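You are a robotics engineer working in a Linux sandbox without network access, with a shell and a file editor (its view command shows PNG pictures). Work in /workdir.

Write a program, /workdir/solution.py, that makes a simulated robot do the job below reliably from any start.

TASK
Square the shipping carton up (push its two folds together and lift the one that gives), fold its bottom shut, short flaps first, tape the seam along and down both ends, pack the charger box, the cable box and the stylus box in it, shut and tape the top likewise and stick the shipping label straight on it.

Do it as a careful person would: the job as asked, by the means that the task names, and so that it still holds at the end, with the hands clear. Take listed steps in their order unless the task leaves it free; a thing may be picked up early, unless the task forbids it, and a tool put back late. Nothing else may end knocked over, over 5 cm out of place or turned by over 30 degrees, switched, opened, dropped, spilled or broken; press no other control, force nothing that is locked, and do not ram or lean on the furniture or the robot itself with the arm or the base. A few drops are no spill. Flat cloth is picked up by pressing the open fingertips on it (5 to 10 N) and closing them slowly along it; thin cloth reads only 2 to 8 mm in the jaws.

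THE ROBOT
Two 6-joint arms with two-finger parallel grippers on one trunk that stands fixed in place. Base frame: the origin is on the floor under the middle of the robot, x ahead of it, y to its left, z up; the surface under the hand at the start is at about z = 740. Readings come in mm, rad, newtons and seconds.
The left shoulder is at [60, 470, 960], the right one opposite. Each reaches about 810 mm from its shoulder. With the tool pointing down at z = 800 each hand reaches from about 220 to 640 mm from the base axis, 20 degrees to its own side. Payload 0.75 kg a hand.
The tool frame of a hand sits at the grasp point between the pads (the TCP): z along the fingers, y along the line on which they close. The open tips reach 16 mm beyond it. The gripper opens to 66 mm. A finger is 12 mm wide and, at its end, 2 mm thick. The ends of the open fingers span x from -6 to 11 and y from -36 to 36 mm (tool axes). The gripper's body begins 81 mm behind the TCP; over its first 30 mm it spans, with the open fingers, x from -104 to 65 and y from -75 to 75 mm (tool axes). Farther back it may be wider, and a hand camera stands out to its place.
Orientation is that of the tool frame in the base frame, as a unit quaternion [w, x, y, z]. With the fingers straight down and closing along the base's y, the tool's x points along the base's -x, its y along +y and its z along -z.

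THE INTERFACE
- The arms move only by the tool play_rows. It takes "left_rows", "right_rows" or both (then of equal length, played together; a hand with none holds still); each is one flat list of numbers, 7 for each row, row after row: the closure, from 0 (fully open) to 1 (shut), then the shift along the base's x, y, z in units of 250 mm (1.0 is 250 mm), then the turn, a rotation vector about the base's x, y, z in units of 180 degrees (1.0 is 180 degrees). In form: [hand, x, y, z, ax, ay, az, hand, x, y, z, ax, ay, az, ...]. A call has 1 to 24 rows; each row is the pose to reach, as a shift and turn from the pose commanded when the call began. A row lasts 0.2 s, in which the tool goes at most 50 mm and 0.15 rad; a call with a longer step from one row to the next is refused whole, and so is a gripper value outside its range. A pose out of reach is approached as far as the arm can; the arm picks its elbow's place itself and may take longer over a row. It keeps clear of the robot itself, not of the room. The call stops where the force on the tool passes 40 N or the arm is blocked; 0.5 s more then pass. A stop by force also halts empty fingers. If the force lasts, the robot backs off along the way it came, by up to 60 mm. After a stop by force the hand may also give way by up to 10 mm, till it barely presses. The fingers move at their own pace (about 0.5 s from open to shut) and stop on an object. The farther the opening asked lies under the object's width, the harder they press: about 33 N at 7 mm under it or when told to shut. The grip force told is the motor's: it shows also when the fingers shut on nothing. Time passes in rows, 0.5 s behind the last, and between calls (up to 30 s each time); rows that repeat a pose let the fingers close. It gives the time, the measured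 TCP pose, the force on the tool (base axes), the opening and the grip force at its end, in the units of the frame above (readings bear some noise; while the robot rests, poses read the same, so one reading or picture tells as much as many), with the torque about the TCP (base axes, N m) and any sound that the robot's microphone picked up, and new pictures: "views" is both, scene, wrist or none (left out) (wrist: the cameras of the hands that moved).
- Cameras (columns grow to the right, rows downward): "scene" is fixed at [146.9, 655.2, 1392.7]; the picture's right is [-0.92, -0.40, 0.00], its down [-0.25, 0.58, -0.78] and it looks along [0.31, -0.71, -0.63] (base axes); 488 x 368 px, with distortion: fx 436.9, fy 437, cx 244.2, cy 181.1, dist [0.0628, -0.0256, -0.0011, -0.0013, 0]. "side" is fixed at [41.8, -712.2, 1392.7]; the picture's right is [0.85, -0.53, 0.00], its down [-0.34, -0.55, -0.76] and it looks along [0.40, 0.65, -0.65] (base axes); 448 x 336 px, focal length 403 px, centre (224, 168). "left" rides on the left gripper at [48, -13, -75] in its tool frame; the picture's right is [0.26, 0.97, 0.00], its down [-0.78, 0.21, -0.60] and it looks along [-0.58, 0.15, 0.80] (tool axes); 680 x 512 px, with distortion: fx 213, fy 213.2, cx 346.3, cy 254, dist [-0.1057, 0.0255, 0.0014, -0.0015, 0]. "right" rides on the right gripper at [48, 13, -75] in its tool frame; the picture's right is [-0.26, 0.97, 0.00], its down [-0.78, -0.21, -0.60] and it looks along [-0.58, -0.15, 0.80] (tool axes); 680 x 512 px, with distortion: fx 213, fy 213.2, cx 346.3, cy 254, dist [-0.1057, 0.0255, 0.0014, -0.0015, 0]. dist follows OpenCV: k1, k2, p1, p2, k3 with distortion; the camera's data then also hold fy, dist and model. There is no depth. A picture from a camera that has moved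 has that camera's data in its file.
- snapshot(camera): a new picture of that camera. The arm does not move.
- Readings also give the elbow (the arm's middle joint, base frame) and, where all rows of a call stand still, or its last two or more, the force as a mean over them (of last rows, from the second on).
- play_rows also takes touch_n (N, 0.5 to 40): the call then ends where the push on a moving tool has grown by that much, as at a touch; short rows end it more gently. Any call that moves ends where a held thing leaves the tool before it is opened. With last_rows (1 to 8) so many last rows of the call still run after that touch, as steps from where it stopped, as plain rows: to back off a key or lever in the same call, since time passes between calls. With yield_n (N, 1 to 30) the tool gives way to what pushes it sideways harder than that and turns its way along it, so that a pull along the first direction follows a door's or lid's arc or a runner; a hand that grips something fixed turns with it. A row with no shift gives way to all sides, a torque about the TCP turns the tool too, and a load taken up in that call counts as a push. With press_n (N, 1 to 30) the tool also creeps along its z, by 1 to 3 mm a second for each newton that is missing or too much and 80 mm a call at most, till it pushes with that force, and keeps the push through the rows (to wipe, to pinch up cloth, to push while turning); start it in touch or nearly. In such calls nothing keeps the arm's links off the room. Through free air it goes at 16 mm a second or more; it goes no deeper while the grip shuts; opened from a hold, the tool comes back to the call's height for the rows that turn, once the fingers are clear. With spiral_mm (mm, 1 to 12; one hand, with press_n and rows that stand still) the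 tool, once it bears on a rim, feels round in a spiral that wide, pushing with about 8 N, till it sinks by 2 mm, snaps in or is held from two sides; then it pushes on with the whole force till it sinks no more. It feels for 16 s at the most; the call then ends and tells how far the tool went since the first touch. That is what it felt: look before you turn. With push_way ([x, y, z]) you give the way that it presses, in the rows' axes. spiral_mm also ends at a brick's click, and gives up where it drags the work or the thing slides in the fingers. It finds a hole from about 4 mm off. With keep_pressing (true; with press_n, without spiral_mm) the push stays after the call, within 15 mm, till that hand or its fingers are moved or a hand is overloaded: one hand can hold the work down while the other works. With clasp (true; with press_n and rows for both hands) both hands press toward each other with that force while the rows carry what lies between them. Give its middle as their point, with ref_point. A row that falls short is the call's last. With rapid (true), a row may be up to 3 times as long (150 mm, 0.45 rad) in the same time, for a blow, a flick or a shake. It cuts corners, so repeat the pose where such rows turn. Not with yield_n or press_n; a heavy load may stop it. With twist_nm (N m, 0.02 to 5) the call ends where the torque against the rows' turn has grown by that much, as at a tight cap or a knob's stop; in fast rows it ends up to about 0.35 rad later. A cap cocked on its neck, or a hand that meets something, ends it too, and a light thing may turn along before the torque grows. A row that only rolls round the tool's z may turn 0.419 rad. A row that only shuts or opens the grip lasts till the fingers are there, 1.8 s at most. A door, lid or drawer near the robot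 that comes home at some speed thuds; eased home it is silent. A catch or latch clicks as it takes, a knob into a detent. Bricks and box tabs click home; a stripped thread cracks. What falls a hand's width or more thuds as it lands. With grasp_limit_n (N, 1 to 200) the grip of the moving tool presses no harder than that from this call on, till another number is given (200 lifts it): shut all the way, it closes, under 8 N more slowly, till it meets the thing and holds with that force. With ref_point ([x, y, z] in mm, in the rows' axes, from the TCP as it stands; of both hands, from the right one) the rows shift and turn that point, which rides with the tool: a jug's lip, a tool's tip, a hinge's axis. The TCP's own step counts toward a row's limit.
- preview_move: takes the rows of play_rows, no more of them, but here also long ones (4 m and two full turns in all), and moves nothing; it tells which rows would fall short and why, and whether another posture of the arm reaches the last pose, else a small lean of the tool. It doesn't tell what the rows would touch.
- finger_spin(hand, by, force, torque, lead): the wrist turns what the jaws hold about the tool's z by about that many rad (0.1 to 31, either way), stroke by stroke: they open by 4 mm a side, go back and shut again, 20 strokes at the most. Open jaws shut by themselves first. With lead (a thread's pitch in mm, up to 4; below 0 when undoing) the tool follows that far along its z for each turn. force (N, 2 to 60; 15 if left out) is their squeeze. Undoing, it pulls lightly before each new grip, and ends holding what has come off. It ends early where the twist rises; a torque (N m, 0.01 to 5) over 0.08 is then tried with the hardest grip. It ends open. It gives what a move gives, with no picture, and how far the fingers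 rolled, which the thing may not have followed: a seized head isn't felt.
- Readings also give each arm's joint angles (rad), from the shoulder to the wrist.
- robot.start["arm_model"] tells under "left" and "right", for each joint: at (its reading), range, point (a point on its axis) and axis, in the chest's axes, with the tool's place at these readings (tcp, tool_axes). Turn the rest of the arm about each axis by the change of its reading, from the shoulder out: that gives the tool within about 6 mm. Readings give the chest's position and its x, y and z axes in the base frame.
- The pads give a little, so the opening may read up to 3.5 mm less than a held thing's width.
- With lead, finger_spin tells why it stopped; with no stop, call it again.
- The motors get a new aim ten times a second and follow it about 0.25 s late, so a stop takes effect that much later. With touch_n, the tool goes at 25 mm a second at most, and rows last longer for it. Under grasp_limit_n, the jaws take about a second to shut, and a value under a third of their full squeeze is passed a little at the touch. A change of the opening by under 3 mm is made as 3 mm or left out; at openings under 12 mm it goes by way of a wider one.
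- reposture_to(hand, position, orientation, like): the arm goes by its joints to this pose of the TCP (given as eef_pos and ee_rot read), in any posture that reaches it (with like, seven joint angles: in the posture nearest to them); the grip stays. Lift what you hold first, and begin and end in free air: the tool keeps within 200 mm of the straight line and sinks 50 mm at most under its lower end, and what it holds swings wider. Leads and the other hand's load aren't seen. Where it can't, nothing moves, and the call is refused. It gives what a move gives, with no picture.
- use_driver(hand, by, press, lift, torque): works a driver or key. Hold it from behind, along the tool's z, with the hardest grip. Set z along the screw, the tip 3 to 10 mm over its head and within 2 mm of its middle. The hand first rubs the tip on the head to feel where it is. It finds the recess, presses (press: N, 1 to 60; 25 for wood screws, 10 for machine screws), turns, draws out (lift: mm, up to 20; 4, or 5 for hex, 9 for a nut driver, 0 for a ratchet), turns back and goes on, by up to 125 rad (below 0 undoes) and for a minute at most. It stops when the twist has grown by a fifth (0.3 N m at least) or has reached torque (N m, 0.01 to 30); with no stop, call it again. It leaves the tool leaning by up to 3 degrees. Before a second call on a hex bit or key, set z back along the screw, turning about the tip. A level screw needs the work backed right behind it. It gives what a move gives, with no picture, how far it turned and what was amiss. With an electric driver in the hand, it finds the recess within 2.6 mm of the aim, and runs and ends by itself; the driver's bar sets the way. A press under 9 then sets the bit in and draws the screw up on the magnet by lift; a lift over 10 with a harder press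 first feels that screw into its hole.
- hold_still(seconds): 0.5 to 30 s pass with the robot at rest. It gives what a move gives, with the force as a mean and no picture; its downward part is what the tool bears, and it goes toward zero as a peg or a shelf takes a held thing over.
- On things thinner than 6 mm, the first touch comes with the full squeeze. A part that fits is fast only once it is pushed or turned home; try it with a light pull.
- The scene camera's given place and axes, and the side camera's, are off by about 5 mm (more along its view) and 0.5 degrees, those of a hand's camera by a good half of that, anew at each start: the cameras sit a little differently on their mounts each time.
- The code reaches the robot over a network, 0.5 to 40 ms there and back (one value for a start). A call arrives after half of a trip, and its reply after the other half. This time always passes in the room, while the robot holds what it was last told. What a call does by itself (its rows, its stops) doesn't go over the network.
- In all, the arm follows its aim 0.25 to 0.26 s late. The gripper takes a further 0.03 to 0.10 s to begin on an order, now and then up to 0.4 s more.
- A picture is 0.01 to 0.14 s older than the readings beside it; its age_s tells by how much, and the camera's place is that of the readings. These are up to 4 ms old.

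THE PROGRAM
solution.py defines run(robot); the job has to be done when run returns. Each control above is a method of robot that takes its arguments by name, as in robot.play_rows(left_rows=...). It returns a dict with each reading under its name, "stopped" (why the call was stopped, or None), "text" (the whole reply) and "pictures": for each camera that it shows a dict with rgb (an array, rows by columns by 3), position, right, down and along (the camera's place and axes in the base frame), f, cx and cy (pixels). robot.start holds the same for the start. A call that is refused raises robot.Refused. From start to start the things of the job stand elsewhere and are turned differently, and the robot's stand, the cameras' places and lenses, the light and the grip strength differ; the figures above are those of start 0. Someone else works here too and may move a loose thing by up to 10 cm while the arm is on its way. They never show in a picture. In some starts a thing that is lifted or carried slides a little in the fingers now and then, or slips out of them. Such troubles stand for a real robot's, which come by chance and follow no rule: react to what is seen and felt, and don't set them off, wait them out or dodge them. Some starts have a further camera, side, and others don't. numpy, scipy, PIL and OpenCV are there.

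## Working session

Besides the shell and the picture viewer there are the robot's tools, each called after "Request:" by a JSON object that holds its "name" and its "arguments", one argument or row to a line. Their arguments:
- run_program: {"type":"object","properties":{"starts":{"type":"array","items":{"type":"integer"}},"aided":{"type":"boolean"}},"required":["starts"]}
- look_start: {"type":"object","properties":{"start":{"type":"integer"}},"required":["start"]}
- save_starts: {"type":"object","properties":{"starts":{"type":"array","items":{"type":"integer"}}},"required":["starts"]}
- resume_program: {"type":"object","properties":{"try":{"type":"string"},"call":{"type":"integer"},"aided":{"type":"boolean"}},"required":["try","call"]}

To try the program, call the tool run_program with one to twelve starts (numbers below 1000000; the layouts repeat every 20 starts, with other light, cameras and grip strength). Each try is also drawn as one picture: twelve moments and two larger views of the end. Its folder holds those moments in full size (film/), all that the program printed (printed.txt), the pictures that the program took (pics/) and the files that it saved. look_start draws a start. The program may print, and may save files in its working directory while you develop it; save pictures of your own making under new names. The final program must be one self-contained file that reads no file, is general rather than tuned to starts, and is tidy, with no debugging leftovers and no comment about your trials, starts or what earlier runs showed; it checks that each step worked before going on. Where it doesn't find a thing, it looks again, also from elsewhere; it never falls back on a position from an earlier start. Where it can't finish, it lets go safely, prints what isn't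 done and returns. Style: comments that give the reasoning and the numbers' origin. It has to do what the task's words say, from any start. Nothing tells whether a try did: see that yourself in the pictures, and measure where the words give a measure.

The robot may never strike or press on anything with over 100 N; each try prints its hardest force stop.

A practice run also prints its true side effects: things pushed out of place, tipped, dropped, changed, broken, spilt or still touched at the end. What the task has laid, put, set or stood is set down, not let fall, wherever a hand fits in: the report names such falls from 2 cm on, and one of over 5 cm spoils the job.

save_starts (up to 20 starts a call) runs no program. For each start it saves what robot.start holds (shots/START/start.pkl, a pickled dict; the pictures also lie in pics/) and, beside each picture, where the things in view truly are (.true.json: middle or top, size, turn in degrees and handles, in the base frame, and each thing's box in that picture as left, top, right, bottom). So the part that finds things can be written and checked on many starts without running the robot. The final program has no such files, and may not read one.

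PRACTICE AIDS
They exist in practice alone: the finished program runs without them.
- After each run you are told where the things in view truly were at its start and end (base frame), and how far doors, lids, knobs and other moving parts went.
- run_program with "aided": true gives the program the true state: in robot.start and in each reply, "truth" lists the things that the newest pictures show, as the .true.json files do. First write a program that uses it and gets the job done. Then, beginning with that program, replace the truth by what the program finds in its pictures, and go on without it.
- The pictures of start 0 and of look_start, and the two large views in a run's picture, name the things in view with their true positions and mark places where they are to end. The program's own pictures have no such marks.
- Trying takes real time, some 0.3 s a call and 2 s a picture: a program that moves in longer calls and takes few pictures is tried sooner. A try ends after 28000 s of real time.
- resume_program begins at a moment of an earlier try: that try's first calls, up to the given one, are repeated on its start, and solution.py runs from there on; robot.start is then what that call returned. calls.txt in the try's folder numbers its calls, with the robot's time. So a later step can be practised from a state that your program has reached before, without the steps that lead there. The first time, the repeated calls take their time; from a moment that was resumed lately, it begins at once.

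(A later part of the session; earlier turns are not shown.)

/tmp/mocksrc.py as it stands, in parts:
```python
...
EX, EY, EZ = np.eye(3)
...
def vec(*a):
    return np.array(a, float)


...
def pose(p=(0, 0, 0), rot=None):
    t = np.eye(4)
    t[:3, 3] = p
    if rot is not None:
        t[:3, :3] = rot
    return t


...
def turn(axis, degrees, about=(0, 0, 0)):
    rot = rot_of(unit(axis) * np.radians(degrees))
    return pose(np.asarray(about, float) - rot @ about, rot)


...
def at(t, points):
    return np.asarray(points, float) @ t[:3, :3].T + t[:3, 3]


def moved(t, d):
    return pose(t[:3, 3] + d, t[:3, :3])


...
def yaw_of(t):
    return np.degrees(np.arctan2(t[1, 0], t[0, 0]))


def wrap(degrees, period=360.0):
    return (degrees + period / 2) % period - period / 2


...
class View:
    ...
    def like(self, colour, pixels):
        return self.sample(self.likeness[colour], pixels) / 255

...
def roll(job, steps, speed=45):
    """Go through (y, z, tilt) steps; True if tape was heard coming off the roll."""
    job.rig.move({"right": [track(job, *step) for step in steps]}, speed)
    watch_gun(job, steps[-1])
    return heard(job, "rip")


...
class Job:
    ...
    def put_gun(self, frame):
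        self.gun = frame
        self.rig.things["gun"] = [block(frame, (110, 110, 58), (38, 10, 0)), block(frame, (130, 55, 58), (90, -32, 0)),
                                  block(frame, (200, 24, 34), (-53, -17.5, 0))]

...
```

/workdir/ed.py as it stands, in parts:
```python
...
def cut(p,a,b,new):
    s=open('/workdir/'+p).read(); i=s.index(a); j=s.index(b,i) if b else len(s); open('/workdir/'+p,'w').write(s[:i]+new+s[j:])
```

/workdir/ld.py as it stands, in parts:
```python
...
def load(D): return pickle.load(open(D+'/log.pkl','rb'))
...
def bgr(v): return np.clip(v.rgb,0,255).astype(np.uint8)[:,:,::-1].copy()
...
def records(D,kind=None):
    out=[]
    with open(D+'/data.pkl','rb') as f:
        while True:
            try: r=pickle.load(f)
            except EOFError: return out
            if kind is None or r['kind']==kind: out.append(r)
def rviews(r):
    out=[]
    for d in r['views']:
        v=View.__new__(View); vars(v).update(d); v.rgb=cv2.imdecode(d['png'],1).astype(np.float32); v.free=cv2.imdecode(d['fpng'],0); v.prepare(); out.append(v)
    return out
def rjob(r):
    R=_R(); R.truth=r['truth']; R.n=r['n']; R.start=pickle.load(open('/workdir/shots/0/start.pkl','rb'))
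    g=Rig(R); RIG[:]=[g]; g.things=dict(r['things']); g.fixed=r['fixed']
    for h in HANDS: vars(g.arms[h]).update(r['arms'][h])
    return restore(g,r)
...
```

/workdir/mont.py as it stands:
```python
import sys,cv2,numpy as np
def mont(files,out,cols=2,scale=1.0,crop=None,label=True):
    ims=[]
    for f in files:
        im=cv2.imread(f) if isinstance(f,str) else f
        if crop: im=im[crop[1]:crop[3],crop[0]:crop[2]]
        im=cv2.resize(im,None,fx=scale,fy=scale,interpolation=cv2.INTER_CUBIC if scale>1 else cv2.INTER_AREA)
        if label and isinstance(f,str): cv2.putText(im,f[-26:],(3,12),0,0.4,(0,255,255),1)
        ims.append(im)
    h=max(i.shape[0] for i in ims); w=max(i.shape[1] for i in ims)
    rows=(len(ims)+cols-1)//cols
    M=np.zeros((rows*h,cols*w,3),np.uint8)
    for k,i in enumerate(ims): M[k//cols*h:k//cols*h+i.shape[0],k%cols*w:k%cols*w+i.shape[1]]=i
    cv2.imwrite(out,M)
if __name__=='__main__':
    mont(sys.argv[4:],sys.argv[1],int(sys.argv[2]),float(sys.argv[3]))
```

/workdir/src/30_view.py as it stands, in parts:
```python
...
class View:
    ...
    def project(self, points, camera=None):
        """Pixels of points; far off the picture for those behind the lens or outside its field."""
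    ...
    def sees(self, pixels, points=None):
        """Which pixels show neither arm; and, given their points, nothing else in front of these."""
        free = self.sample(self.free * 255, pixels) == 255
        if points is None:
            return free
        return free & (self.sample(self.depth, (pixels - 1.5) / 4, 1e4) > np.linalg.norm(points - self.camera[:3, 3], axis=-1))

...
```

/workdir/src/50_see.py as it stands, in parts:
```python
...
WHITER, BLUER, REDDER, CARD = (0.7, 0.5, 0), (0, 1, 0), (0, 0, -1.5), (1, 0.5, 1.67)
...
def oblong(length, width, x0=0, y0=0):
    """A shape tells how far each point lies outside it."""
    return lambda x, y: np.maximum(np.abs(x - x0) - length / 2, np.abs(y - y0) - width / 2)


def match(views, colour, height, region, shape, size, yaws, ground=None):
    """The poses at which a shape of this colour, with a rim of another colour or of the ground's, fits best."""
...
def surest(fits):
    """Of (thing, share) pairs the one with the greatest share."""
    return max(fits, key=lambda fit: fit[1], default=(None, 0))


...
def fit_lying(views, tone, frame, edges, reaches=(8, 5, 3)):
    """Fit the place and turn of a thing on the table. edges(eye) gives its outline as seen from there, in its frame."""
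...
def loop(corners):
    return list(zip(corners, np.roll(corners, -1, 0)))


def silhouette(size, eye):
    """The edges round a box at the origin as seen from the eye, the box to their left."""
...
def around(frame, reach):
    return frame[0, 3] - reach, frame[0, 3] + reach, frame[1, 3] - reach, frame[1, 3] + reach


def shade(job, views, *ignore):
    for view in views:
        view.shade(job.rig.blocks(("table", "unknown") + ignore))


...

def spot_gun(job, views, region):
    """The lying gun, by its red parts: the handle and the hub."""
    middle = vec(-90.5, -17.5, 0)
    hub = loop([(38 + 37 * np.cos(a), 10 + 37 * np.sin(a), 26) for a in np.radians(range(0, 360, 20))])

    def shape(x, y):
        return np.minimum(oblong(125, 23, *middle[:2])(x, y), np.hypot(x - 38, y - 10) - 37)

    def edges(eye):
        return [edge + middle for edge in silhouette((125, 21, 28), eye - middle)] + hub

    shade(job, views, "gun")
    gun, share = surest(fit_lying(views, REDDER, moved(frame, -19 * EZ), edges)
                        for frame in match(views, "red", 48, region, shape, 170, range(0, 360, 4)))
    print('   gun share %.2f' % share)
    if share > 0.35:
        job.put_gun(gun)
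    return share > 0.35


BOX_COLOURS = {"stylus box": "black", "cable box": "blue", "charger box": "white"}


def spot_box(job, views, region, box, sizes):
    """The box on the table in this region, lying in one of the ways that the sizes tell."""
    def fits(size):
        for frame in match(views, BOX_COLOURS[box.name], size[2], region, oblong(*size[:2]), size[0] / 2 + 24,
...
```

```bash
cd /workdir && cat exp/h.py exp/chk.py; cat tr.py
```

```text
import pickle,sys,json,time
np.set_printoptions(precision=1,suppress=True,linewidth=200)
class Rec:
    def __init__(s,robot): s.robot=robot; s.start=robot.start; s.log=[]; s.n=0; s.truth={}; s.upd(robot.start); s.Refused=robot.Refused
    def upd(s,r):
        for t in r.get('truth') or []:
            o=s.truth.get(t['name'])
            if o and RIG and t['name'] in('shipping carton','red tape gun','shipping label','label feeder','leaflet',*BOXES) and np.linalg.norm(np.subtract(t['centre'],o['centre']))>15 and abs(t['centre'][2]-o['centre'][2])<3 and 'right_eef_pos' in r and min(r['left_opening'],r['right_opening'])>-1 and min(np.linalg.norm(np.subtract(r[h+'_eef_pos'],t['centre'])) for h in HANDS)>(0 if t['name']!='shipping carton' else 0) and t['foot_top_z'][0]<745+75*('label' in t['name']): print('  #%d SLID'%s.n,t['name'],o['centre'],o['yaw'],'->',t['centre'],t['yaw'],'since',o['n'])
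            s.truth[t['name']]=dict(t,n=s.n)
    def __getattr__(s,k):
        def f(**a):
            r=getattr(s.robot,k)(**a); s.n+=1; s.upd(r); d=dict(r); d.pop('pictures',None); d['n']=s.n; d['call']=k
            if RIG: d['err']={h:RIG[0].arms[h].error.copy() for h in HANDS}
            s.log.append(d)
            if r.get('stopped'): print('  #%d STOP'%s.n,r['stopped'])
            for l in r['text'].split('\n'):
                if ('reach' in l or not l.startswith(('t:','heard','left','right','chest','truth','stopped','stops so far'))) and l.strip() and k!='snapshot': print('  #%d'%s.n,l[:200])
            return r
        return f
RIG=[]
def DOWN(*p): return aim(p,-EZ,EY)
def st(tag=''):
    g=RIG[0]; T=g.robot.truth; o='#%d %s'%(g.robot.n,tag)
    for h in HANDS:
        a=g.arms[h]; e=offset(a.goal,a.tool); o+=f" {h[0]}{a.tool[:3,3].round().astype(int)} e{e[:3].round().astype(int)} F{a.force.round().astype(int)} w{a.width:.0f}"
    c=T.get('shipping carton'); P='shipping carton '
    w=lambda n: '%d'%T[P+n]['now']+('' if T[P+n]['n']==g.robot.n else '?') if P+n in T else '-'
    if c: o+=f" C {np.array(c['centre']).astype(int)} y{c['yaw']:.0f} t{c['tilt']}{'' if c['n']==g.robot.n else '?'} wall {w('left wall')},{w('right wall')}"+''.join(' '+e[0]+':'+','.join(w(s+' '+e+' flap') for s in('left','right','front','back')) for e in('bottom','top'))
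    print(o)
def snap(*cams):
    for c in cams or ('scene',): RIG[0].robot.snapshot(camera=c)
def save(**k):
    g=RIG[0]; pickle.dump(dict(k,arms={h:dict(vars(g.arms[h])) for h in HANDS},things=g.things,fixed=g.fixed,n=g.robot.n+BASE[0],truth=g.robot.truth),open('state_%d.pkl'%(g.robot.n+BASE[0]),'wb')); print('saved at',g.robot.n+BASE[0])
BASE=[0]
def run(robot):
    R=Rec(robot); R.start=dict(R.start,pictures=R.start.get('pictures') or {}); g=Rig(R); RIG.append(g); so=sys.stdout; sys.stdout=open('out.txt','w'); S={}
    if STATE:
        S=pickle.loads(STATE); g.things=S['things']; g.fixed=S.get('fixed',g.fixed); BASE[0]=S['n']
        for k,t in S['truth'].items(): R.truth.setdefault(k,dict(t,n=-1))
        for h in HANDS:
            vars(g.arms[h]).update(S['arms'][h])
            if 'trim' in S['arms'][h]: del g.arms[h].trim; g.arms[h].sent=g.arms[h].command(g.arms[h].q)
    try: main(g,S)
    except Exception:
        import traceback; traceback.print_exc(file=sys.stdout); print('EXC',file=so)
    finally: sys.stdout.close(); sys.stdout=so; pickle.dump(R.log,open('log.pkl','wb'))
def tpose(name):
    t=RIG[0].robot.truth[name]; return flat_pose(t['centre'][0],t['centre'][1],t['yaw'],t['centre'][2])
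def direction(heading,dip): return (turn(EZ,heading)@turn(EY,dip))[:3,0]
def sr(tag=''):
    g=RIG[0]; a=g.arms['right']; e=offset(a.goal,a.tool); print(f"#{g.robot.n} {tag} r{a.tool[:3,3].round().astype(int)} e{e[:3].round().astype(int)} {np.degrees(e[3:]).round()} F{a.force.round().astype(int)} w{a.width:.1f}")
def flat_now():
    return tpose('shipping carton')@turn(EZ,90)@shift(0,-75,-2)
NAMES={NEAR:'front',FAR:'back',LEFT:'left',RIGHT:'right'}
def true_carton(guess,flipped=False,back=1):
    "fit the carton to the truth of the newest reply"
    R=RIG[0].robot; T={k[16:]:t for k,t in R.truth.items() if k.startswith('shipping carton') and t['n']>R.n-back}
    names={NEAR:'back',FAR:'front',LEFT:'left',RIGHT:'right'} if flipped else NAMES; ends=('top','bottom') if flipped else('bottom','top')
    c=Carton(guess.frame,guess.skew); c.flaps=guess.flaps.copy(); pts=[]
    for k,n in names.items():
        w='' if n=='front' else n+' wall'
        if w in T:
            pts.append((k,None,T[w]['centre']))
            if w: c.skew=(90-T[w]['now'] if n=='back' else T[w]['now']-90)*(-1 if flipped else 1)
        for e in(0,1):
            f='%s %s flap'%(n,ends[e])
            if f in T: c.flaps[e,k]=T[f]['now']; pts.append((k,e,T[f]['centre']))
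    def res(d):
        c.frame=nudged(guess.frame,d)
        return np.concatenate([(c.wall(k) if e is None else c.flap(k,e)@shift(0,0,38))[:3,3]-p for k,e,p in pts]+[d[3:]*3])
    fit=optimize.least_squares(res,np.zeros(6)); r=res(fit.x); c.misfit=np.abs(r).max()
    return c
def cs(c,tag='',flipped=False,back=1):
    g=RIG[0]; c=true_carton(c,flipped,back); o='#%d %s'%(g.robot.n,tag)
    for h in HANDS:
        a=g.arms[h]; e=offset(a.goal,a.tool); o+=f" {h[0]} e{e[:3].round().astype(int)} F{a.force.round().astype(int)}"
    print(o,'C',c.frame[:3,3].round().astype(int),np.degrees(rotvec(c.frame)).round().astype(int),'skew %.0f'%c.skew,c.flaps.round().astype(int).tolist(),'mf%.0f'%c.misfit); return c
def true_gun():
    t=RIG[0].robot.truth['red tape gun']; c=np.array(t['centre'],float); h=np.array(t['handles'][0],float); d=unit(c-h)
    z=unit(np.cross(d,RIG[0].arms['right'].tool[:3,1])); x=turn(z,-10.6)[:3,:3]@d; R=np.column_stack([x,np.cross(z,x),z])
    return pose((c+h-R@(-93.5,-17.5,0))/2,R)
def ts(c,tag='',flipped=False):
    g=RIG[0]; heard=g.reply.get('heard'); c=true_carton(c,flipped); G=inv(c.frame)@true_gun(); a=g.arms['right']; e=offset(a.goal,a.tool)
    print('#%d'%g.robot.n,tag,'roller',(at(G,(142,-50,0))-(0,0,52.25)).round(),'phi %.0f lean %.0f'%(np.degrees(np.arctan2(G[1,0],-G[2,0])),np.degrees(np.arcsin(G[0,0]))),'play %.0f'%np.degrees(np.arcsin((inv(a.tool)@true_gun())[1,0])),'e',e[:3].round(),'C',c.frame[:2,3].round(),round(yaw_of(c.frame)),heard or '')
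    return c

# ---- harness: real perception, errors against the truth are logged only
SEEN=[]; _look=look
def look(rig,name):
    v=_look(rig,name); SEEN.append(v); return v
def record(job_,kind,views,**k):
    g=job_.rig; V=[]
    for v in views:
        d={a:b for a,b in vars(v).items() if a not in('rgb','log','free','tones','likeness','grain','coarse','depth')}; d['png']=cv2.imencode('.png',v.rgb.astype(np.uint8))[1]; d['fpng']=cv2.imencode('.png',v.free)[1]; V.append(d)
    with open('data.pkl','ab') as f: pickle.dump(dict(k,kind=kind,n=g.robot.n,views=V,truth=g.robot.truth),f)
def _err(F,G,per=360): d=inv(G)@F; return 'err %.0f %.0f %.1f'%(d[0,3],d[1,3],wrap(yaw_of(d),per))
def _report(job,name,a):
    T=job.rig.robot.truth
    if not T: return ''
    if name=='survey': return 'front %.0f left %.0f '%(job.front,job.left_edge)+' | '.join([_err(job.flat,flat_now()),_err(job.gun,tpose('red tape gun')@shift(0,2,0)),_err(job.label,tpose('shipping label')@turn(EZ,90))]+[_err(b.frame,tpose(b.name),180) for b in job.boxes.values()])
    if name in('sight_box','find_box'): return _err(a[-1].frame,tpose(a[-1].name),180)+' '+str(a[-1].size)
    if name=='sight_flat': return _err(job.flat,flat_now())
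    if name=='sight_gun': return _err(job.gun,tpose('red tape gun')@shift(0,2,0))
    if name=='sight_label': return _err(job.label,tpose('shipping label')@turn(EZ,90))
    if name=='sight_hold':
        G=true_gun(); F=job.rig.arms['right'].tool@job.hold; return 'lean %.1f (%.1f) handle %s roller err %s'%(lean_of(job.hold),lean_of(inv(job.rig.arms['right'].tool)@G),at(job.hold,HANDLE).round(),(at(inv(G)@F,ROLLER)-ROLLER).round())
    if name=='sight_carton':
        c=job.carton; t=true_carton(c,job.carton.turned,4); return '%s y%.0f err %s skew %.0f (%.0f) %s (%s)'%(c.frame[:3,3].round(),yaw_of(c.frame),(offset(t.frame,c.frame)*(1,1,1,57,57,57)).round().astype(int),c.skew,t.skew,c.flaps[0].round().astype(int),t.flaps[0].round().astype(int))
    return ''
def _wrap(name):
    f=globals()[name]
    def g(job,*a):
        SEEN.clear(); S=state_of(job)
        try: r=f(job,*a)
        finally:
            if RECORD or sys.exc_info()[0]: record(job,name,SEEN,args=[getattr(x,'name',x) for x in a],arms={h:dict(vars(job.rig.arms[h])) for h in HANDS},**S)
        try: print('#%d'%job.rig.robot.n,name,_report(job,name,a))
        except Exception as e: print('#%d'%job.rig.robot.n,name,'no report',repr(e))
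        return r
    globals()[name]=g
RECORD=True
for _n in('survey','sight_box','find_box','sight_flat','sight_gun','sight_label','sight_hold','sight_carton','sight_held_label'): _wrap(_n)
STEPS[0]=(STEPS[0][0],survey)
def watch_gun(job,tag):
    if job.rig.robot.truth: ts(job.carton,str(tuple(x if isinstance(x,str) else int(x) for x in tag)),job.carton.turned)
def watch_label(job,tag):
    g=job.rig
    if not g.robot.truth: return
    t=g.robot.truth['shipping label']; a=g.arms['left']; c=true_carton(job.carton,True)
    print('#%d'%g.robot.n,tag,'e',offset(a.goal,a.tool)[:3].round(),'label',(at(inv(c.frame),t['centre'])-(0,0,TOP)).round(),'yaw',t['yaw']-round(yaw_of(c.frame)),'tilt',t['tilt'],np.array(t['foot_top_z'])-845,c.frame[:2,3].round())
import sys
from ld import *
# tr.py RUN a b : per-call trace
D=sys.argv[1] if not sys.argv[1].isdigit() else glob.glob('runs/%03d_*'%int(sys.argv[1]))[0]
a,b=int(sys.argv[2]),int(sys.argv[3]); L=load(D)
for n in range(a,min(b,len(L))+1):
    g=replay(D,n) if n==a else g
    d=L[n-1]
    for t in d.get('truth') or []: g.robot.truth[t['name']]=dict(t,n=n)
    g.robot.n=n
    if 'left_eef_pos' in d: g.take(d)
    T=g.robot.truth; o='#%d %s'%(n,d['call'][:4])
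    for h in HANDS:
        A=g.arms[h]; o+=' %s%s F%s w%.0f'%(h[0],at(A.tool,(2,0,14)).round().astype(int),A.force.round().astype(int),A.width)
    c=T.get('shipping carton'); P='shipping carton '
    w=lambda n_: '%d'%T[P+n_]['now']+('' if T[P+n_]['n']==n else '?') if P+n_ in T else '-'
    if c: o+=f" C{np.array(c['centre']).astype(int)} y{c['yaw']:.0f} t{c['tilt']}{'' if c['n']==n else '?'} W{w('left wall')}"+''.join(' '+e[0]+':'+','.join(w(s+' '+e+' flap') for s in('left','right','front','back')) for e in('bottom','top'))
    print(o,d.get('heard') or '',(d.get('stopped') or '')[:40])
```

```bash
cd /workdir && cat > gt.py <<'E'
import sys
from ld import *
# gt.py RUN a b : the gun, call by call
D=sys.argv[1]; a,b=int(sys.argv[2]),int(sys.argv[3]); L=load(D)
for n in range(a,min(b,len(L))+1):
    d=L[n-1]; t=[t for t in d.get('truth') or [] if t['name']=='red tape gun']
    if d['call']=='snapshot' and not t: continue
    o='#%d t%.1f %s'%(n,d.get('t',0),d['call'][:4])
    if 'right_eef_pos' in d: o+=' r%s F%s w%.1f g%.0f'%(np.round(d['right_eef_pos']).astype(int),np.round(d['right_force']).astype(int),d['right_opening'],d['right_finger_force'])
    if t: t=t[0]; o+=' G%s y%.0f t%s z%s h%s'%(np.round(t['centre']).astype(int),t['yaw'],t['tilt'],t['foot_top_z'],np.round(t['handles'][0]).astype(int))
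    print(o,d.get('heard') or '',(d.get('stopped') or '')[:60])
E
python3 gt.py runs/090_start15 393 406; echo; python3 gt.py runs/090_start2 412 422; grep -n "SLID" runs/090_start*/out.txt | cut -c1-160 | head -20
```

```text
#393 t716.1 play r[ 381 -602 1081] F[  0  -2 -13] w22.3 g33 G[ 382 -522 1005] y90 t89 z[843.0, 1166.0] h[ 383 -590 1070] snap 
#394 t718.5 play r[ 380 -500 1215] F[  1  -2 -10] w22.3 g33 G[ 383 -454 1120] y89 t89 z[955.0, 1285.0] h[ 383 -497 1205]  
#395 t720.2 play r[ 380 -500 1216] F[  2  -4 -10] w22.3 g33 G[ 384 -455 1121] y87 t89 z[956.0, 1286.0] h[ 384 -497 1206]  
#396 t724.8 play r[ 380 -500 1218] F[ 2 -3 -6] w22.3 g33 G[ 385 -455 1123] y86 t89 z[958.0, 1288.0] h[ 383 -496 1208]  
#397 t728.3 play r[ 435 -644 1021] F[-7  9 -5] w21.8 g33 G[ 436 -618  917] y-53 t89 z[762.0, 1072.0] h[ 437 -634 1011]  
#398 t729.6 play r[ 436 -649 1025] F[-6 10 -5] w21.8 g33 G[ 439 -623  921] y-33 t88 z[765.0, 1077.0] h[ 439 -638 1015]  
#399 t730.9 play r[ 434 -647 1023] F[-6  9 -4] w21.8 g33 G[ 437 -622  919] y-43 t89 z[763.0, 1075.0] h[ 437 -637 1013]  
#400 t732.2 play r[ 436 -648 1024] F[-8  9 -6] w21.8 g33 G[ 439 -621  920] y-32 t89 z[765.0, 1076.0] h[ 439 -637 1014]  
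#401 t737.5 play r[ 284 -671  820] F[-7  7  3] w21.8 g32 G[ 189 -665  786] y-170 t161 z[709.0, 864.0] h[ 279 -667  817]  
#402 t738.7 play r[ 279 -672  787] F[-5  6  5] w21.8 g33 G[ 181 -666  775] y-170 t173 z[728.0, 822.0] h[ 276 -667  786]  
#403 t740.4 play r[ 279 -672  787] F[ 0 -1  0] w49.6 g0 G[ 192 -666  767] y-170 t176 z[727.0, 808.0] h[ 287 -666  761]  
#404 t741.9 play r[ 279 -669  876] F[ 0  0 -8] w49.6 g0 G[ 192 -666  767] y-170 t176 z[727.0, 808.0] h[ 287 -667  761]  
#405 t0.0 snap G[ 192 -666  767] y-170 t176 z[727.0, 808.0] h[ 287 -667  761]  
#406 t747.9 play r[ 345 -314 1062] F[ 2  0 -8] w49.6 g0  

#412 t782.6 play r[ 362 -612  871] F[2 0 6] w49.9 g0 G[ 433 -585  769] y8 t0 z[740.0, 798.0] h[ 343 -615  769]  
#413 t0.0 snap G[ 433 -585  769] y8 t0 z[740.0, 798.0] h[ 343 -615  769]  
#414 t784.5 play r[ 363 -612  808] F[ 1 -2  4] w49.9 g0 G[ 433 -585  769] y8 t0 z[740.0, 798.0] h[ 343 -615  769]  
#415 t0.0 snap G[ 433 -585  769] y8 t0 z[740.0, 798.0] h[ 343 -615  769]  
#416 t786.3 play r[ 361 -611  780] F[ 3 -1  5] w49.9 g0 G[ 433 -585  769] y8 t0 z[740.0, 798.0] h[ 343 -615  769]  
#417 t787.3 play r[ 360 -611  779] F[ 0 -1  8] w21.8 g20 G[ 433 -584  769] y8 t0 z[740.0, 798.0] h[ 343 -614  769]  
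#418 t791.2 play r[ 363 -610 1026] F[1 0 3] w0.0 g14 G[ 314 -553  800] y11 t155 z[707.0, 892.0] h[ 226 -553  835]  stopped in row 15 (right hand): the held thing left the tool
#419 t0.0 snap G[ 314 -553  800] y11 t155 z[707.0, 892.0] h[ 226 -553  835]  
#420 t792.2 play r[ 363 -610 1026] F[1 0 1] w13.9 g0 G[ 314 -553  800] y11 t155 z[707.0, 892.0] h[ 226 -553  835]  
#421 t792.9 play r[ 363 -610 1026] F[2 0 2] w13.9 g0 G[ 314 -553  800] y11 t155 z[707.0, 892.0] h[ 226 -553  835]  
#422 t796.7 play r[ 312 -380 1113] F[ 1 -1 -7] w13.9 g0 G[ 315 -553  800] y11 t155 z[707.0, 892.0] h[ 226 -553  835]  
runs/090_start10/out.txt:23:  #98 SLID shipping carton [421.0, -165.0, 742.0] -53.0 -> [456.0, -133.0, 742.0] -90.0 since 97
runs/090_start10/out.txt:24:  #98 SLID cable box [607.0, -70.0, 752.0] -26.0 -> [635.0, -74.0, 752.0] -18.0 since 97
runs/090_start10/out.txt:29:  #109 SLID shipping carton [456.0, -133.0, 742.0] -90.0 -> [448.0, -153.0, 742.0] -81.0 since 108
runs/090_start10/out.txt:34:  #125 SLID shipping carton [448.0, -153.0, 742.0] -81.0 -> [428.0, -152.0, 742.0] -84.0 since 124
runs/090_start10/out.txt:52:  #168 SLID shipping carton [419.0, -149.0, 742.0] -81.0 -> [425.0, -165.0, 743.0] -83.0 since 167
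runs/090_start15/out.txt:28:  #114 SLID shipping carton [395.0, -259.0, 742.0] -108.0 -> [375.0, -253.0, 742.0] -100.0 since 113
runs/090_start15/out.txt:33:  #130 SLID shipping carton [375.0, -253.0, 742.0] -100.0 -> [359.0, -254.0, 742.0] -102.0 since 129
runs/090_start2/out.txt:22:  #84 SLID stylus box [270.0, 75.0, 751.0] -88.0 -> [222.0, 160.0, 751.0] -87.0 since 83
runs/090_start2/out.txt:36:  #138 SLID shipping carton [378.0, -210.0, 742.0] -86.0 -> [360.0, -198.0, 742.0] -89.0 since 137
runs/090_start4/out.txt:17:  #77 SLID stylus box [252.0, 113.0, 751.0] -85.0 -> [304.0, 188.0, 751.0] -85.0 since 76
runs/090_start4/out.txt:31:  #126 SLID shipping carton [375.0, -175.0, 742.0] -90.0 -> [359.0, -188.0, 742.0] -90.0 since 125
runs/090_start4/out.txt:215:  #479 SLID shipping carton [458.0, -197.0, 792.0] -81.0 -> [471.0, -185.0, 792.0] -77.0 since 478
runs/090_start4/out.txt:369:  #798 SLID shipping carton [463.0, -212.0, 792.0] -84.0 -> [453.0, -233.0, 792.0] -91.0 since 797
runs/090_start4/out.txt:386:  #815 SLID shipping carton [453.0, -234.0, 792.0] -91.0 -> [372.0, -431.0, 792.0] -124.0 since 814
runs/090_start4/out.txt:387:  #816 SLID shipping carton [372.0, -431.0, 792.0] -124.0 -> [368.0, -484.0, 792.0] -130.0 since 815
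runs/090_start4/out.txt:408:  #837 SLID shipping carton [367.0, -499.0, 792.0] -134.0 -> [319.0, -626.0, 792.0] -170.0 since 836
runs/090_start4/out.txt:410:  #838 SLID shipping carton [319.0, -626.0, 792.0] -170.0 -> [308.0, -637.0, 792.0] -175.0 since 837
runs/090_start5/out.txt:28:  #109 SLID shipping carton [434.0, -181.0, 742.0] -67.0 -> [459.0, -160.0, 742.0] -87.0 since 108
runs/090_start5/out.txt:33:  #118 SLID shipping carton [459.0, -160.0, 742.0] -87.0 -> [440.0, -149.0, 742.0] -78.0 since 117
runs/090_start5/out.txt:244:  #493 SLID red tape gun [438.0, -557.0, 769.0] 7.0 -> [414.0, -582.0, 769.0] 7.0 since 492
```

```bash
cd /workdir && cat > /tmp/cnt.py <<'E'
import sys,glob,pickle,re
sys.path.insert(0,'/workdir')
import numpy as np
rows=[]
for D in sorted(glob.glob('runs/*')):
    try: L=pickle.load(open(D+'/log.pkl','rb'))
    except Exception: continue
    ev=[]; prev=None; on=False
    for d in L:
        if 'right_opening' not in d: continue
        w=d['right_opening']; p=d['right_eef_pos']; s=d.get('stopped') or ''
        if prev and 20<prev['right_opening']<24 and prev['right_finger_force']>8 and prev['right_eef_pos'][2]<800 and prev['right_eef_pos'][1]<-480 and p[2]>prev['right_eef_pos'][2]+30: ev.append('G')
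        if 'left the tool' in s and prev: ev.append('!%s%.0f@%d'%('r' if 'right' in s else 'l',prev['right_opening' if 'right' in s else 'left_opening'],p[2]))
        prev=d
    if any(e=='G' for e in ev): print(D[5:],' '.join(ev))
E
python3 /tmp/cnt.py
```

```text
019_start14 G
020_start14 G
021_start14 G
034_start14 G
059_start13 G
060_start13 G
061_start13 G !r22@1021
062_start13 G !r22@1033
063_start13 G
066_start13 G
068_start13 G
069_start13 G
070_start13 G
071_start13 G
072_start13 G
075_start13 !l31@1113 G
077_start0 G
081_start0 G
082_start0 G
083_start0 !r62@818 G
086_start0 G !r22@875
087_start2 !r62@898 !r63@891 G G G G G
089_start5 G
090_start10 G G
090_start15 !r62@893 G
090_start2 !r62@897 !r62@890 G G !r22@1025
090_start4 !r62@892 G !r62@824 !r62@820 G !r22@969
090_start5 G G G !r22@902 G !r22@867 G
```

```bash
cd /workdir && for D in 061_start13 062_start13 086_start0 090_start4 090_start5; do n=$(python3 - <<E
import pickle
L=pickle.load(open('runs/$D/log.pkl','rb')); p=None
for i,d in enumerate(L):
    if 'right_opening' not in d: continue
    if 'left the tool' in (d.get('stopped') or '') and p and 20<p['right_opening']<24: print(i+1)
    p=d
E
); for k in $n; do echo $D; python3 gt.py runs/$D $((k-2)) $k | cut -c1-190; done; done; grep -n "sight_hold" runs/090_start2/out.txt | cut -c1-110 | awk 'NR%2==1' | head -20
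```

```text
061_start13
#35 t0.0 snap G[ 367 -316 1080] y96 t89 z[914.0, 1246.0] h[ 374 -371 1157]  
#36 t471.3 play r[ 371 -368 1152] F[-2  0  3] w22.0 g32 G[ 369 -319 1081] y94 t88 z[914.0, 1247.0] h[ 374 -371 1160] rip 
#37 t476.6 play r[ 402 -547 1022] F[-1  1 -1] w0.0 g25 G[ 332 -453  769] y65 t0 z[740.0, 798.0] h[ 309 -546  769] snap stopped in row 21 (right hand): the held thing left the tool
062_start13
#36 t0.0 snap G[ 367 -317 1080] y97 t89 z[914.0, 1246.0] h[ 374 -371 1158]  
#37 t474.5 play r[ 370 -368 1150] F[ 5  0 13] w22.0 g32 G[ 369 -319 1080] y96 t88 z[914.0, 1247.0] h[ 375 -371 1160] rip 
#38 t479.4 play r[ 399 -534 1033] F[-1  1  0] w0.0 g25 G[ 281 -506  775] y14 t10 z[721.0, 829.0] h[ 196 -545  759] snap, thud stopped in row 20 (right hand): the held thing left the tool
086_start0
#93 t1203.9 play r[ 491 -587  779] F[-3  1  3] w49.6 g0 G[ 555 -547  769] y21 t0 z[740.0, 798.0] h[ 474 -596  769]  
#94 t1204.8 play r[ 491 -587  779] F[ 0 -1  7] w21.8 g33 G[ 555 -546  769] y20 t0 z[740.0, 798.0] h[ 474 -595  769]  
#95 t1207.1 play r[ 491 -588  876] F[ 2 -1  2] w0.0 g18 G[ 544 -562  769] y22 t0 z[740.0, 798.0] h[ 464 -614  769]  stopped in row 6 (right hand): the held thing left the tool;
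090_start4
#852 t1510.5 play r[ 492 -582 1013] F[-10   6  -6] w21.7 g33 G[ 543 -564  921] y8 t66 z[768.0, 1073.0] h[ 508 -587 1006]  
#853 t1512.0 play r[ 494 -582 1017] F[-9  7 -5] w21.7 g33 G[ 544 -566  925] y6 t66 z[771.0, 1078.0] h[ 509 -587 1010]  
#854 t1513.8 play r[ 481 -584  970] F[-10   3   0] w0.0 g26 G[ 483 -624  812] y1 t38 z[692.0, 932.0] h[ 404 -640  863]  stopped in row 6 (right hand): the held thing left the tool;
090_start5
#491 t866.0 play r[ 361 -585  779] F[3 0 5] w49.8 g0 G[ 438 -557  769] y6 t0 z[740.0, 798.0] h[ 347 -584  769]  
#492 t866.9 play r[ 361 -586  778] F[-1  0  6] w21.8 g27 G[ 438 -557  769] y7 t0 z[740.0, 798.0] h[ 347 -586  769]  
#493 t869.4 play r[ 362 -582  902] F[ 3 -2  2] w0.0 g20 G[ 414 -582  769] y7 t0 z[740.0, 798.0] h[ 323 -610  769]  stopped in row 8 (right hand): the held thing left the tool;
090_start5
#545 t953.2 play r[ 343 -610  781] F[-8  6  4] w49.9 g0 G[ 414 -582  769] y7 t0 z[740.0, 798.0] h[ 323 -610  769]  
#546 t954.6 play r[ 344 -612  780] F[-8  4  4] w21.8 g27 G[ 414 -583  769] y8 t0 z[740.0, 798.0] h[ 324 -613  769]  
#547 t956.6 play r[ 345 -611  867] F[ 2 -1  1] w0.0 g20 G[ 411 -579  769] y5 t0 z[740.0, 798.0] h[ 320 -605  769]  stopped in row 5 (right hand): the held thing left the tool;
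101:#313 sight_hold lean 47.6 (48.4) handle [12. -0. 15.] roller err [-1. -2.  6.]
110:#327 sight_hold lean 48.9 (49.3) handle [20. -1. 22.] roller err [-2. -3.  4.]
116:#331 sight_hold lean 49.0 (48.9) handle [20. -1. 22.] roller err [-1. -1.  4.]
125:#339 sight_hold lean 49.4 (50.3) handle [22. -3. 23.] roller err [-1.  4.  7.]
131:#343 sight_hold lean 50.3 (50.9) handle [22. -3. 23.] roller err [-1. -1.  7.]
144:#360 sight_hold lean 47.8 (48.6) handle [27. -2. 26.] roller err [-2. -2.  7.]
152:#368 sight_hold lean 46.5 (46.3) handle [27.  0. 27.] roller err [-1. -3.  3.]
158:#372 sight_hold lean 47.1 (46.4) handle [28.  5. 28.] roller err [-2. -1. -2.]
164:#376 sight_hold lean 53.2 (49.7) handle [35. 13. 22.] roller err [ -1.   5. -23.]
170:#380 sight_hold lean 24.4 (51.8) handle [34. -3. 34.] roller err [-31. -14. 104.]
```

```bash
cd /workdir && cat ld.py | head -70; cat src/30_view.py | sed -n 1,212p | grep -n "def \|^[A-Z]" ; sed -n '/^def gaze/,/^$/p;/^def park/,/^$/p' src/*.py
```

```text
import glob,pickle,json,os
for f in sorted(glob.glob("/workdir/src/*.py")): exec(compile(open(f).read(),f,"exec"))
from mont import mont
np.set_printoptions(precision=2,suppress=True,linewidth=200)
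def last(k=1): return sorted(glob.glob('runs/*'))[-k]
def rpose(r,h):
    w,x,y,z=r[h+'_ee_rot']; return pose(r[h+'_eef_pos'],Rotation.from_quat([x,y,z,w]).as_matrix())
def q6(r,h): return np.array(r[h+'_joint angles'])[[0,1,3,4,5,6]]
def things(s):
    T={}
    for f in glob.glob(f'shots/{s}/pics/*.true.json'):
        for t in json.load(open(f))['things']: T[t['name']]=t
    return T
def load(D): return pickle.load(open(D+'/log.pkl','rb'))
def plane(v,T,u0,u1,v0,v1,s=2,grid=20,gain=1.0):
    "picture of the plane z=0 of frame T; columns = T's x, rows = T's y"
    X,Y=np.meshgrid(np.arange(u0,u1,1/s),np.arange(v0,v1,1/s)); P=at(T,np.dstack([X,Y,0*X]))
    im=np.clip(v.sample(v.rgb,v.project(P))*gain,0,255).astype(np.uint8)[:,:,::-1].copy()
    if grid:
        for x in range(-1000,1000,grid):
            if u0<x<u1: im[::3,int((x-u0)*s)]=(0,255,255); cv2.putText(im,str(x),(int((x-u0)*s)+1,10),0,.33,(0,0,255),1)
            if v0<x<v1: im[int((x-v0)*s),::3]=(0,255,255); cv2.putText(im,str(x),(0,int((x-v0)*s)-1),0,.33,(0,0,255),1)
    return im
def views(f):
    out=[]
    for d in pickle.load(open(f,'rb')):
        v=View.__new__(View); vars(v).update(d); out.append(v)
    return out
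def bgr(v): return np.clip(v.rgb,0,255).astype(np.uint8)[:,:,::-1].copy()
exec(open('/workdir/exp/h.py').read().replace('precision=1','precision=1'))
class _R: pass
def replay(D,n):
    "Rig-like state at reply n of run D"
    L=load(D); R=_R(); R.truth={}; R.n=n
    for d in L[:n]:
        for t in d.get('truth') or []: R.truth[t['name']]=dict(t,n=d['n'])
        if 'left_eef_pos' in d: R.start=dict(d,pictures={})
    g=Rig(R); RIG[:]=[g]
    for h in HANDS: g.arms[h].error=L[n-1]['err'][h]
    return g
exec(open('/workdir/exp/go.py').read())
def offline(f):
    S=pickle.load(open(f,'rb')); R=_R(); R.truth=S['truth']; R.n=0; R.start=pickle.load(open('/workdir/shots/0/start.pkl','rb'))
    g=Rig(R); RIG[:]=[g]; g.things=S['things']
    for h in HANDS: vars(g.arms[h]).update(S['arms'][h])
    return restore(g,S)
def records(D,kind=None):
    out=[]
    with open(D+'/data.pkl','rb') as f:
        while True:
            try: r=pickle.load(f)
            except EOFError: return out
            if kind is None or r['kind']==kind: out.append(r)
def rviews(r):
    out=[]
    for d in r['views']:
        v=View.__new__(View); vars(v).update(d); v.rgb=cv2.imdecode(d['png'],1).astype(np.float32); v.free=cv2.imdecode(d['fpng'],0); v.prepare(); out.append(v)
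    return out
def rjob(r):
    R=_R(); R.truth=r['truth']; R.n=r['n']; R.start=pickle.load(open('/workdir/shots/0/start.pkl','rb'))
    g=Rig(R); RIG[:]=[g]; g.things=dict(r['things']); g.fixed=r['fixed']
    for h in HANDS: vars(g.arms[h]).update(r['arms'][h])
    return restore(g,r)
def survey_dir(s): return sorted(glob.glob('/workdir/runs/07[789]_start%d'%s))[-1]
def drift(D):
    "calibrated frame <- true frame"
    r=next(iter(records(D,'survey'))); t=r['truth']['shipping carton']; F=flat_pose(*t['centre'][:2],t['yaw'])@turn(EZ,90)@shift(0,-74,0)
    return r['job']['flat']@inv(F)
def overlay(v,segs,img=None,size=300,colour=(0,255,0),pad=12,n=12):
    "crop round the segments, with dots on them"
7:WOOD = vec(4.55, -0.53, 0)
8:COLOURS = {name: np.float32(numbers) for name, numbers in {
17:    def __init__(self, picture):
27:    def prepare(self):
35:    def tones(self):
44:    def likeness(self):
52:    def grain(self):
58:    def support(self, points, tangents):
64:    def like(self, colour, pixels):
67:    def project(self, points, camera=None):
81:    def rays(self, pixels):
88:    def on_plane(self, pixels, height):
93:    def sample(self, image, pixels, border=0):
99:    def sees(self, pixels, points=None):
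106:    def hide(self, balls):
112:    def shade(self, blocks):
117:    def across(self, points, tangents, camera=None):
124:    def edges(self, image, points, tangents, reach, camera=None, signed=True, least=0.05):
142:def behind(eye, rays, balls):
152:def first_hit(eye, rays, blocks):
162:def edge_points(segments, count):
171:def placed_camera(view, arm, error=None):
178:def look(rig, name):
190:def look_round(rig):
194:def gaze(rig, hand, target, headings, dips, distance, rolls=(90, -90)):
202:def viewpoints(rig, hand, target, distances, tilts, count=400):
def gaze(rig, hand, target, headings, dips, distance, rolls=(90, -90)):
    """Point the hand so that the target shows between its camera's edge and its fingers."""
    runs = [[tipped(target, *way, (40, 0, distance))] for way in itertools.product(headings, dips, rolls)]
    _, q, room = rig.best(hand, runs, enough=40)
    if room > 15:
        rig.travel(hand, q)

def park(rig, hand):
    """High up on the hand's own side, out of the other's way."""
    rig.travel(hand, vec(0.35, -0.35, 1.75, 0, 1.65, 0.35))
```

```bash
cd /workdir && cat > /tmp/g1.py <<'E'
import sys; sys.path.insert(0,'/workdir')
from ld import *
ims=[]
def gunT(r):
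    t=r['truth']['red tape gun']; return t
for D,pick in (('090_start15',lambda r:r['n']>400),('090_start2',lambda r:r['n']>420),('090_start7',lambda r:True)):
    R=[r for r in records('/workdir/runs/'+D,'sight_gun') if pick(r)]
    print(D,[(r['n'],len(r['views'])) for r in R][:6])
    r=R[0]; t=gunT(r); c=np.array(t['centre'],float); V=rviews(r)
    V=sorted([v for v in V if v.sees(v.project(c[None]))[0]],key=lambda v:np.linalg.norm(v.camera[:3,3]-c))
    for v in (V[0],V[min(2,len(V)-1)]):
        ims.append(cv2.resize(bgr(v),(480,360)))
cv2.imwrite('/tmp/a.png',np.vstack([np.hstack(ims[0::2]),np.hstack(ims[1::2])]))
E
python3 /tmp/g1.py; sed -n 1,66p src/30_view.py
```

```text
090_start15 [(440, 17), (489, 17), (528, 17), (590, 17), (630, 17), (690, 17)]
090_start2 [(485, 25), (535, 17), (593, 25)]
090_start7 [(289, 1), (295, 1), (300, 1), (303, 1), (323, 1), (327, 1)]


# ------------------------------------------------------------------- pictures

# Lightness, blueness and greenness, measured in the cameras' pictures: of the wood, and counted from that
# the middle and the spread of the other colours.
WOOD = vec(4.55, -0.53, 0)
COLOURS = {name: np.float32(numbers) for name, numbers in {
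    "brown": ((0.05, 0, 0.02), (0.3, 0.13, 0.06)), "white": ((0.8, 0.48, 0), (0.22, 0.16, 0.07)),
    "black": ((-0.4, 0.52, 0), (0.35, 0.17, 0.07)), "blue": ((0.1, 1.3, 0), (0.4, 0.28, 0.12)),
    "red": ((-0.1, -0.45, -0.36), (0.35, 0.22, 0.12)), "orange": ((0, -0.5, 0.1), (0.35, 0.17, 0.09))}.items()}


class View:
    """A picture with its camera's lens and pose (x right, y down, z along)."""

    def __init__(self, picture):
        self.rgb = np.asarray(picture["rgb"], np.float32)
        self.prepare()
        self.focal = vec(picture["f"], picture.get("fy", picture["f"]))
        self.centre = vec(picture["cx"], picture["cy"])
        self.dist = np.asarray(picture.get("dist", np.zeros(5)), float)
        u, _, v = np.linalg.svd(np.column_stack([picture["right"], picture["down"], picture["along"]]))
        self.camera = pose(picture["position"], u @ v)
        self.free = np.ones(self.rgb.shape[:2], np.uint8)

    def prepare(self):
        # Differences of logarithms depend neither on the brightness nor on the colour cast.
        self.log = np.log(cv2.GaussianBlur(self.rgb, (0, 0), 0.8) + 6)
        height, width = self.rgb.shape[:2]
        self.coarse = np.dstack(np.meshgrid(np.arange(1.5, width, 4), np.arange(1.5, height, 4)))
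        self.depth = np.full(self.coarse.shape[:2], 1e4, np.float32)

    def tones(self):
        """Lightness, blueness and greenness of each pixel, counted from those of the table's wood."""
        tones = self.log @ np.float32([[1 / 3, -1, -0.5], [1 / 3, 0, 1], [1 / 3, 1, -0.5]])
        x, y, _ = self.on_plane(self.coarse, TABLE).T
        some = self.sample(tones, self.coarse).reshape(-1, 3)
        wood = (np.abs(some[:, 1:] - WOOD[1:]) < (0.22, 0.1)).all(1) & (np.hypot(x - 450, y + 200) < 600)
        return tones - np.float32(np.median(some[wood], 0) if wood.sum() > 200 else WOOD)

    def likeness(self):
        """For each colour how much each pixel looks like it, from 0 to 255."""
        odds = {name: np.exp(-0.5 * (((self.tones - middle) / spread) ** 2 @ np.ones(3, np.float32)).clip(0, 60))
                for name, (middle, spread) in COLOURS.items()}
        total = sum(odds.values()) + 1e-4
        return {name: np.uint8(255 * odds[name] / total) for name in odds}

    def grain(self):
        """How clearly an edge runs through each pixel, and which way: cosine and sine of twice its normal's angle."""
        gx, gy = (cv2.Sobel(self.tones[..., :2], cv2.CV_32F, *d) / 8 for d in ((1, 0), (0, 1)))
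        strength = (gx * gx + gy * gy).sum(2) + 0.025 ** 2
        return cv2.GaussianBlur(np.dstack([(gx * gx - gy * gy).sum(2) / strength, 2 * (gx * gy).sum(2) / strength]), (0, 0), 1.5)

    def support(self, points, tangents):
        """How much the picture speaks for an edge at each point, or against it; 0 where it is not seen."""
        pixels, normals = self.across(points, tangents)
        (c, s), (x, y) = np.moveaxis(self.sample(self.grain, pixels), -1, 0), np.moveaxis(normals, -1, 0)
        return (c * (x * x - y * y) + s * 2 * x * y - 0.25) * self.sees(pixels, points)

    def like(self, colour, pixels):
        return self.sample(self.likeness[colour], pixels) / 255
```

View /tmp/a.png

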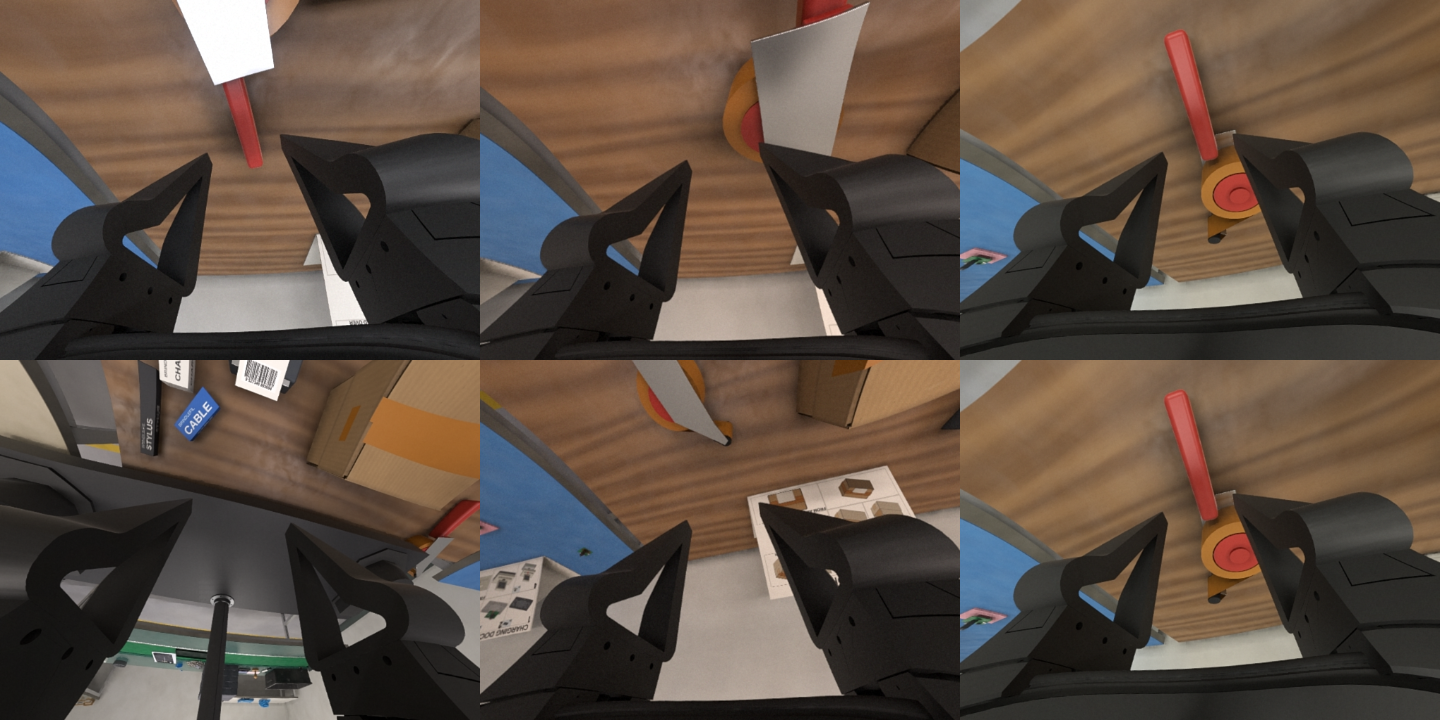

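```bash
cd /workdir && grep -n "CONTACT =\|FIRM =\|^CONTACT\|FIRM" src/*.py | head -4; cat ed.py; cat > /tmp/e.py <<'E'
import sys; sys.path.insert(0,'/workdir')
from ed import *
cut('src/50_see.py','def spot_gun(','BOX_COLOURS =','''def spot_gun(job, views, region):
    """The lying gun, by its red handle and hub. The orange roll tells which way it points and which side is up:
    after a fall its plate may be on top, and then covers the hub and half of the roll."""
    middle = vec(-90.5, -17.5, 0)

    def circle(radius, angles, z):
        return [(38 + radius * np.cos(a), 10 + radius * np.sin(a), z) for a in np.radians(angles)]

    def fit(bar, yaw, up):
        frame = moved(bar, (4 * up - 18) * EZ) @ turn(EZ, yaw) @ turn(EX, 90 - 90 * up) @ pose(-middle)
        hub = loop(circle(37, range(0, 360, 20), 26)) * (up > 0)
        frame, share = fit_lying(views, REDDER, frame, lambda eye: [e + middle for e in silhouette((125, 21, 28), eye - middle)] + hub)
        ring = at(frame, circle(46, range(0, 360, 15) if up > 0 else range(30, 151, 10), 26 * up))
        orange = [view.like("orange", pixels)[view.sees(pixels, ring)] for view in views for pixels in [view.project(ring)]]
        return frame, share * min(np.concatenate(orange).sum() / (sum(map(len, orange)) + 2) / 0.5, 1)

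    shade(job, views, "gun")
    gun, share = surest(fit(bar, yaw, up) for bar in match(views, "red", 43, region, oblong(125, 23), 80, range(0, 180, 4))
                        for yaw in (0, 180) for up in (1, -1))
    print('   gun share %.2f' % share)
    if share > 0.35:
        job.put_gun(gun)
    return share > 0.35


''')
E
python3 /tmp/e.py; cat > /tmp/g2.py <<'E'
import sys,time; sys.path.insert(0,'/workdir')
from ld import *
import io,contextlib
def one(r,V,region):
    job=rjob(r); t=r['truth']['red tape gun']; o=io.StringIO()
    with contextlib.redirect_stdout(o): ok=spot_gun(job,V,region(job))
    s=o.getvalue().split()[-1]
    if not ok: return 'NO(%s t%d)'%(s,t['tilt'])
    e=at(job.gun,(-93.5,-17.5,0))-t['handles'][0]
    return '%s[%.0f,%.0f,%.0f%s]'%(s,e[0],e[1],wrap(yaw_of(job.gun)-t['yaw']),'U'*int(job.gun[2,2]<0)+'u'*(t['tilt']>90))
for D in sorted(glob.glob('/workdir/runs/090_*'))+['/workdir/runs/087_start2','/workdir/runs/089_start5']:
    out=[]
    for r in records(D,'sight_gun')[:7]:
        V=rviews(r); out.append(one(r,V[:1],lambda j:around(j.gun,200)))
        if len(V)>8: out.append('S'+one(r,V[1:9],table_top))
    print(D[14:],' '.join(out),flush=True)
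E
python3 /tmp/g2.py
```

```text
src/60_boxes.py:5:CONTACT = (2, 0, 12)        # the fingers toe in, so they hold at this point of the tool frame
src/60_boxes.py:6:GENTLE, FIRM = 12, 200      # grip limits in N: for the light boxes, and none
src/60_boxes.py:57:    rig.grip({hand: 66}, grasp_limit_n=FIRM)
src/60_boxes.py:84:    rig.grip({hand: box.size[1] + 7}, grasp_limit_n=FIRM)
def sub(p,*pairs):
    s=open('/workdir/'+p).read()
    for a,b in zip(pairs[::2],pairs[1::2]):
        assert s.count(a)==1,(p,a,s.count(a)); s=s.replace(a,b)
    open('/workdir/'+p,'w').write(s)
def cut(p,a,b,new):
    s=open('/workdir/'+p).read(); i=s.index(a); j=s.index(b,i) if b else len(s); open('/workdir/'+p,'w').write(s[:i]+new+s[j:])
090_start10 0.71[4,-2,1] 0.70[10,-1,1] 0.72[4,-0,1] 0.70[10,-1,1] 0.74[4,-0,1] 0.76[2,-1,1] 0.74[5,0,1]
090_start15 0.77[-8,-1,0] 0.84[-9,-1,0] NO(0.08 t176) S0.54[-4,2,-1Uu] NO(0.03 t176) SNO(0.20 t176) NO(0.09 t176) SNO(0.26 t176) NO(0.03 t176) SNO(0.29 t176) NO(0.22 t176) SNO(0.25 t176)
090_start2 0.77[-0,-1,-0] 0.80[-1,-1,-0] 0.77[-0,-1,-0] 0.77[0,-1,-0] 0.78[-1,-1,-0] NO(0.05 t156) SNO(0.06 t156) NO(0.04 t156) SNO(0.00 t156)
090_start4 0.77[2,2,0] 0.78[2,2,0] 0.77[3,2,-0] 0.77[3,3,-0] 0.80[3,2,-0]
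090_start5 0.78[-12,-7,-0] 0.36[-3,-5,0] 0.79[-10,-7,-1] 0.78[-11,-7,-1] 0.56[-13,-7,-0] 0.79[-10,-7,-1] 0.78[-11,-7,-0]
090_start7 0.45[4,1,1] 0.77[5,2,0] 0.74[-2,3,0] 0.77[6,2,0] 0.46[4,2,1] 0.51[5,1,0] 0.73[-1,2,1]
087_start2 0.78[-0,-2,-0] 0.74[-2,-2,0] 0.77[0,-1,-0] 0.77[1,-1,-0] 0.35[5,-0,1] 0.77[0,-1,0] 0.76[0,-1,0]
089_start5 NO(0.34 t0) NO(0.27 t0) S0.63[-8,-7,-0] 0.78[-10,-6,-1]
```

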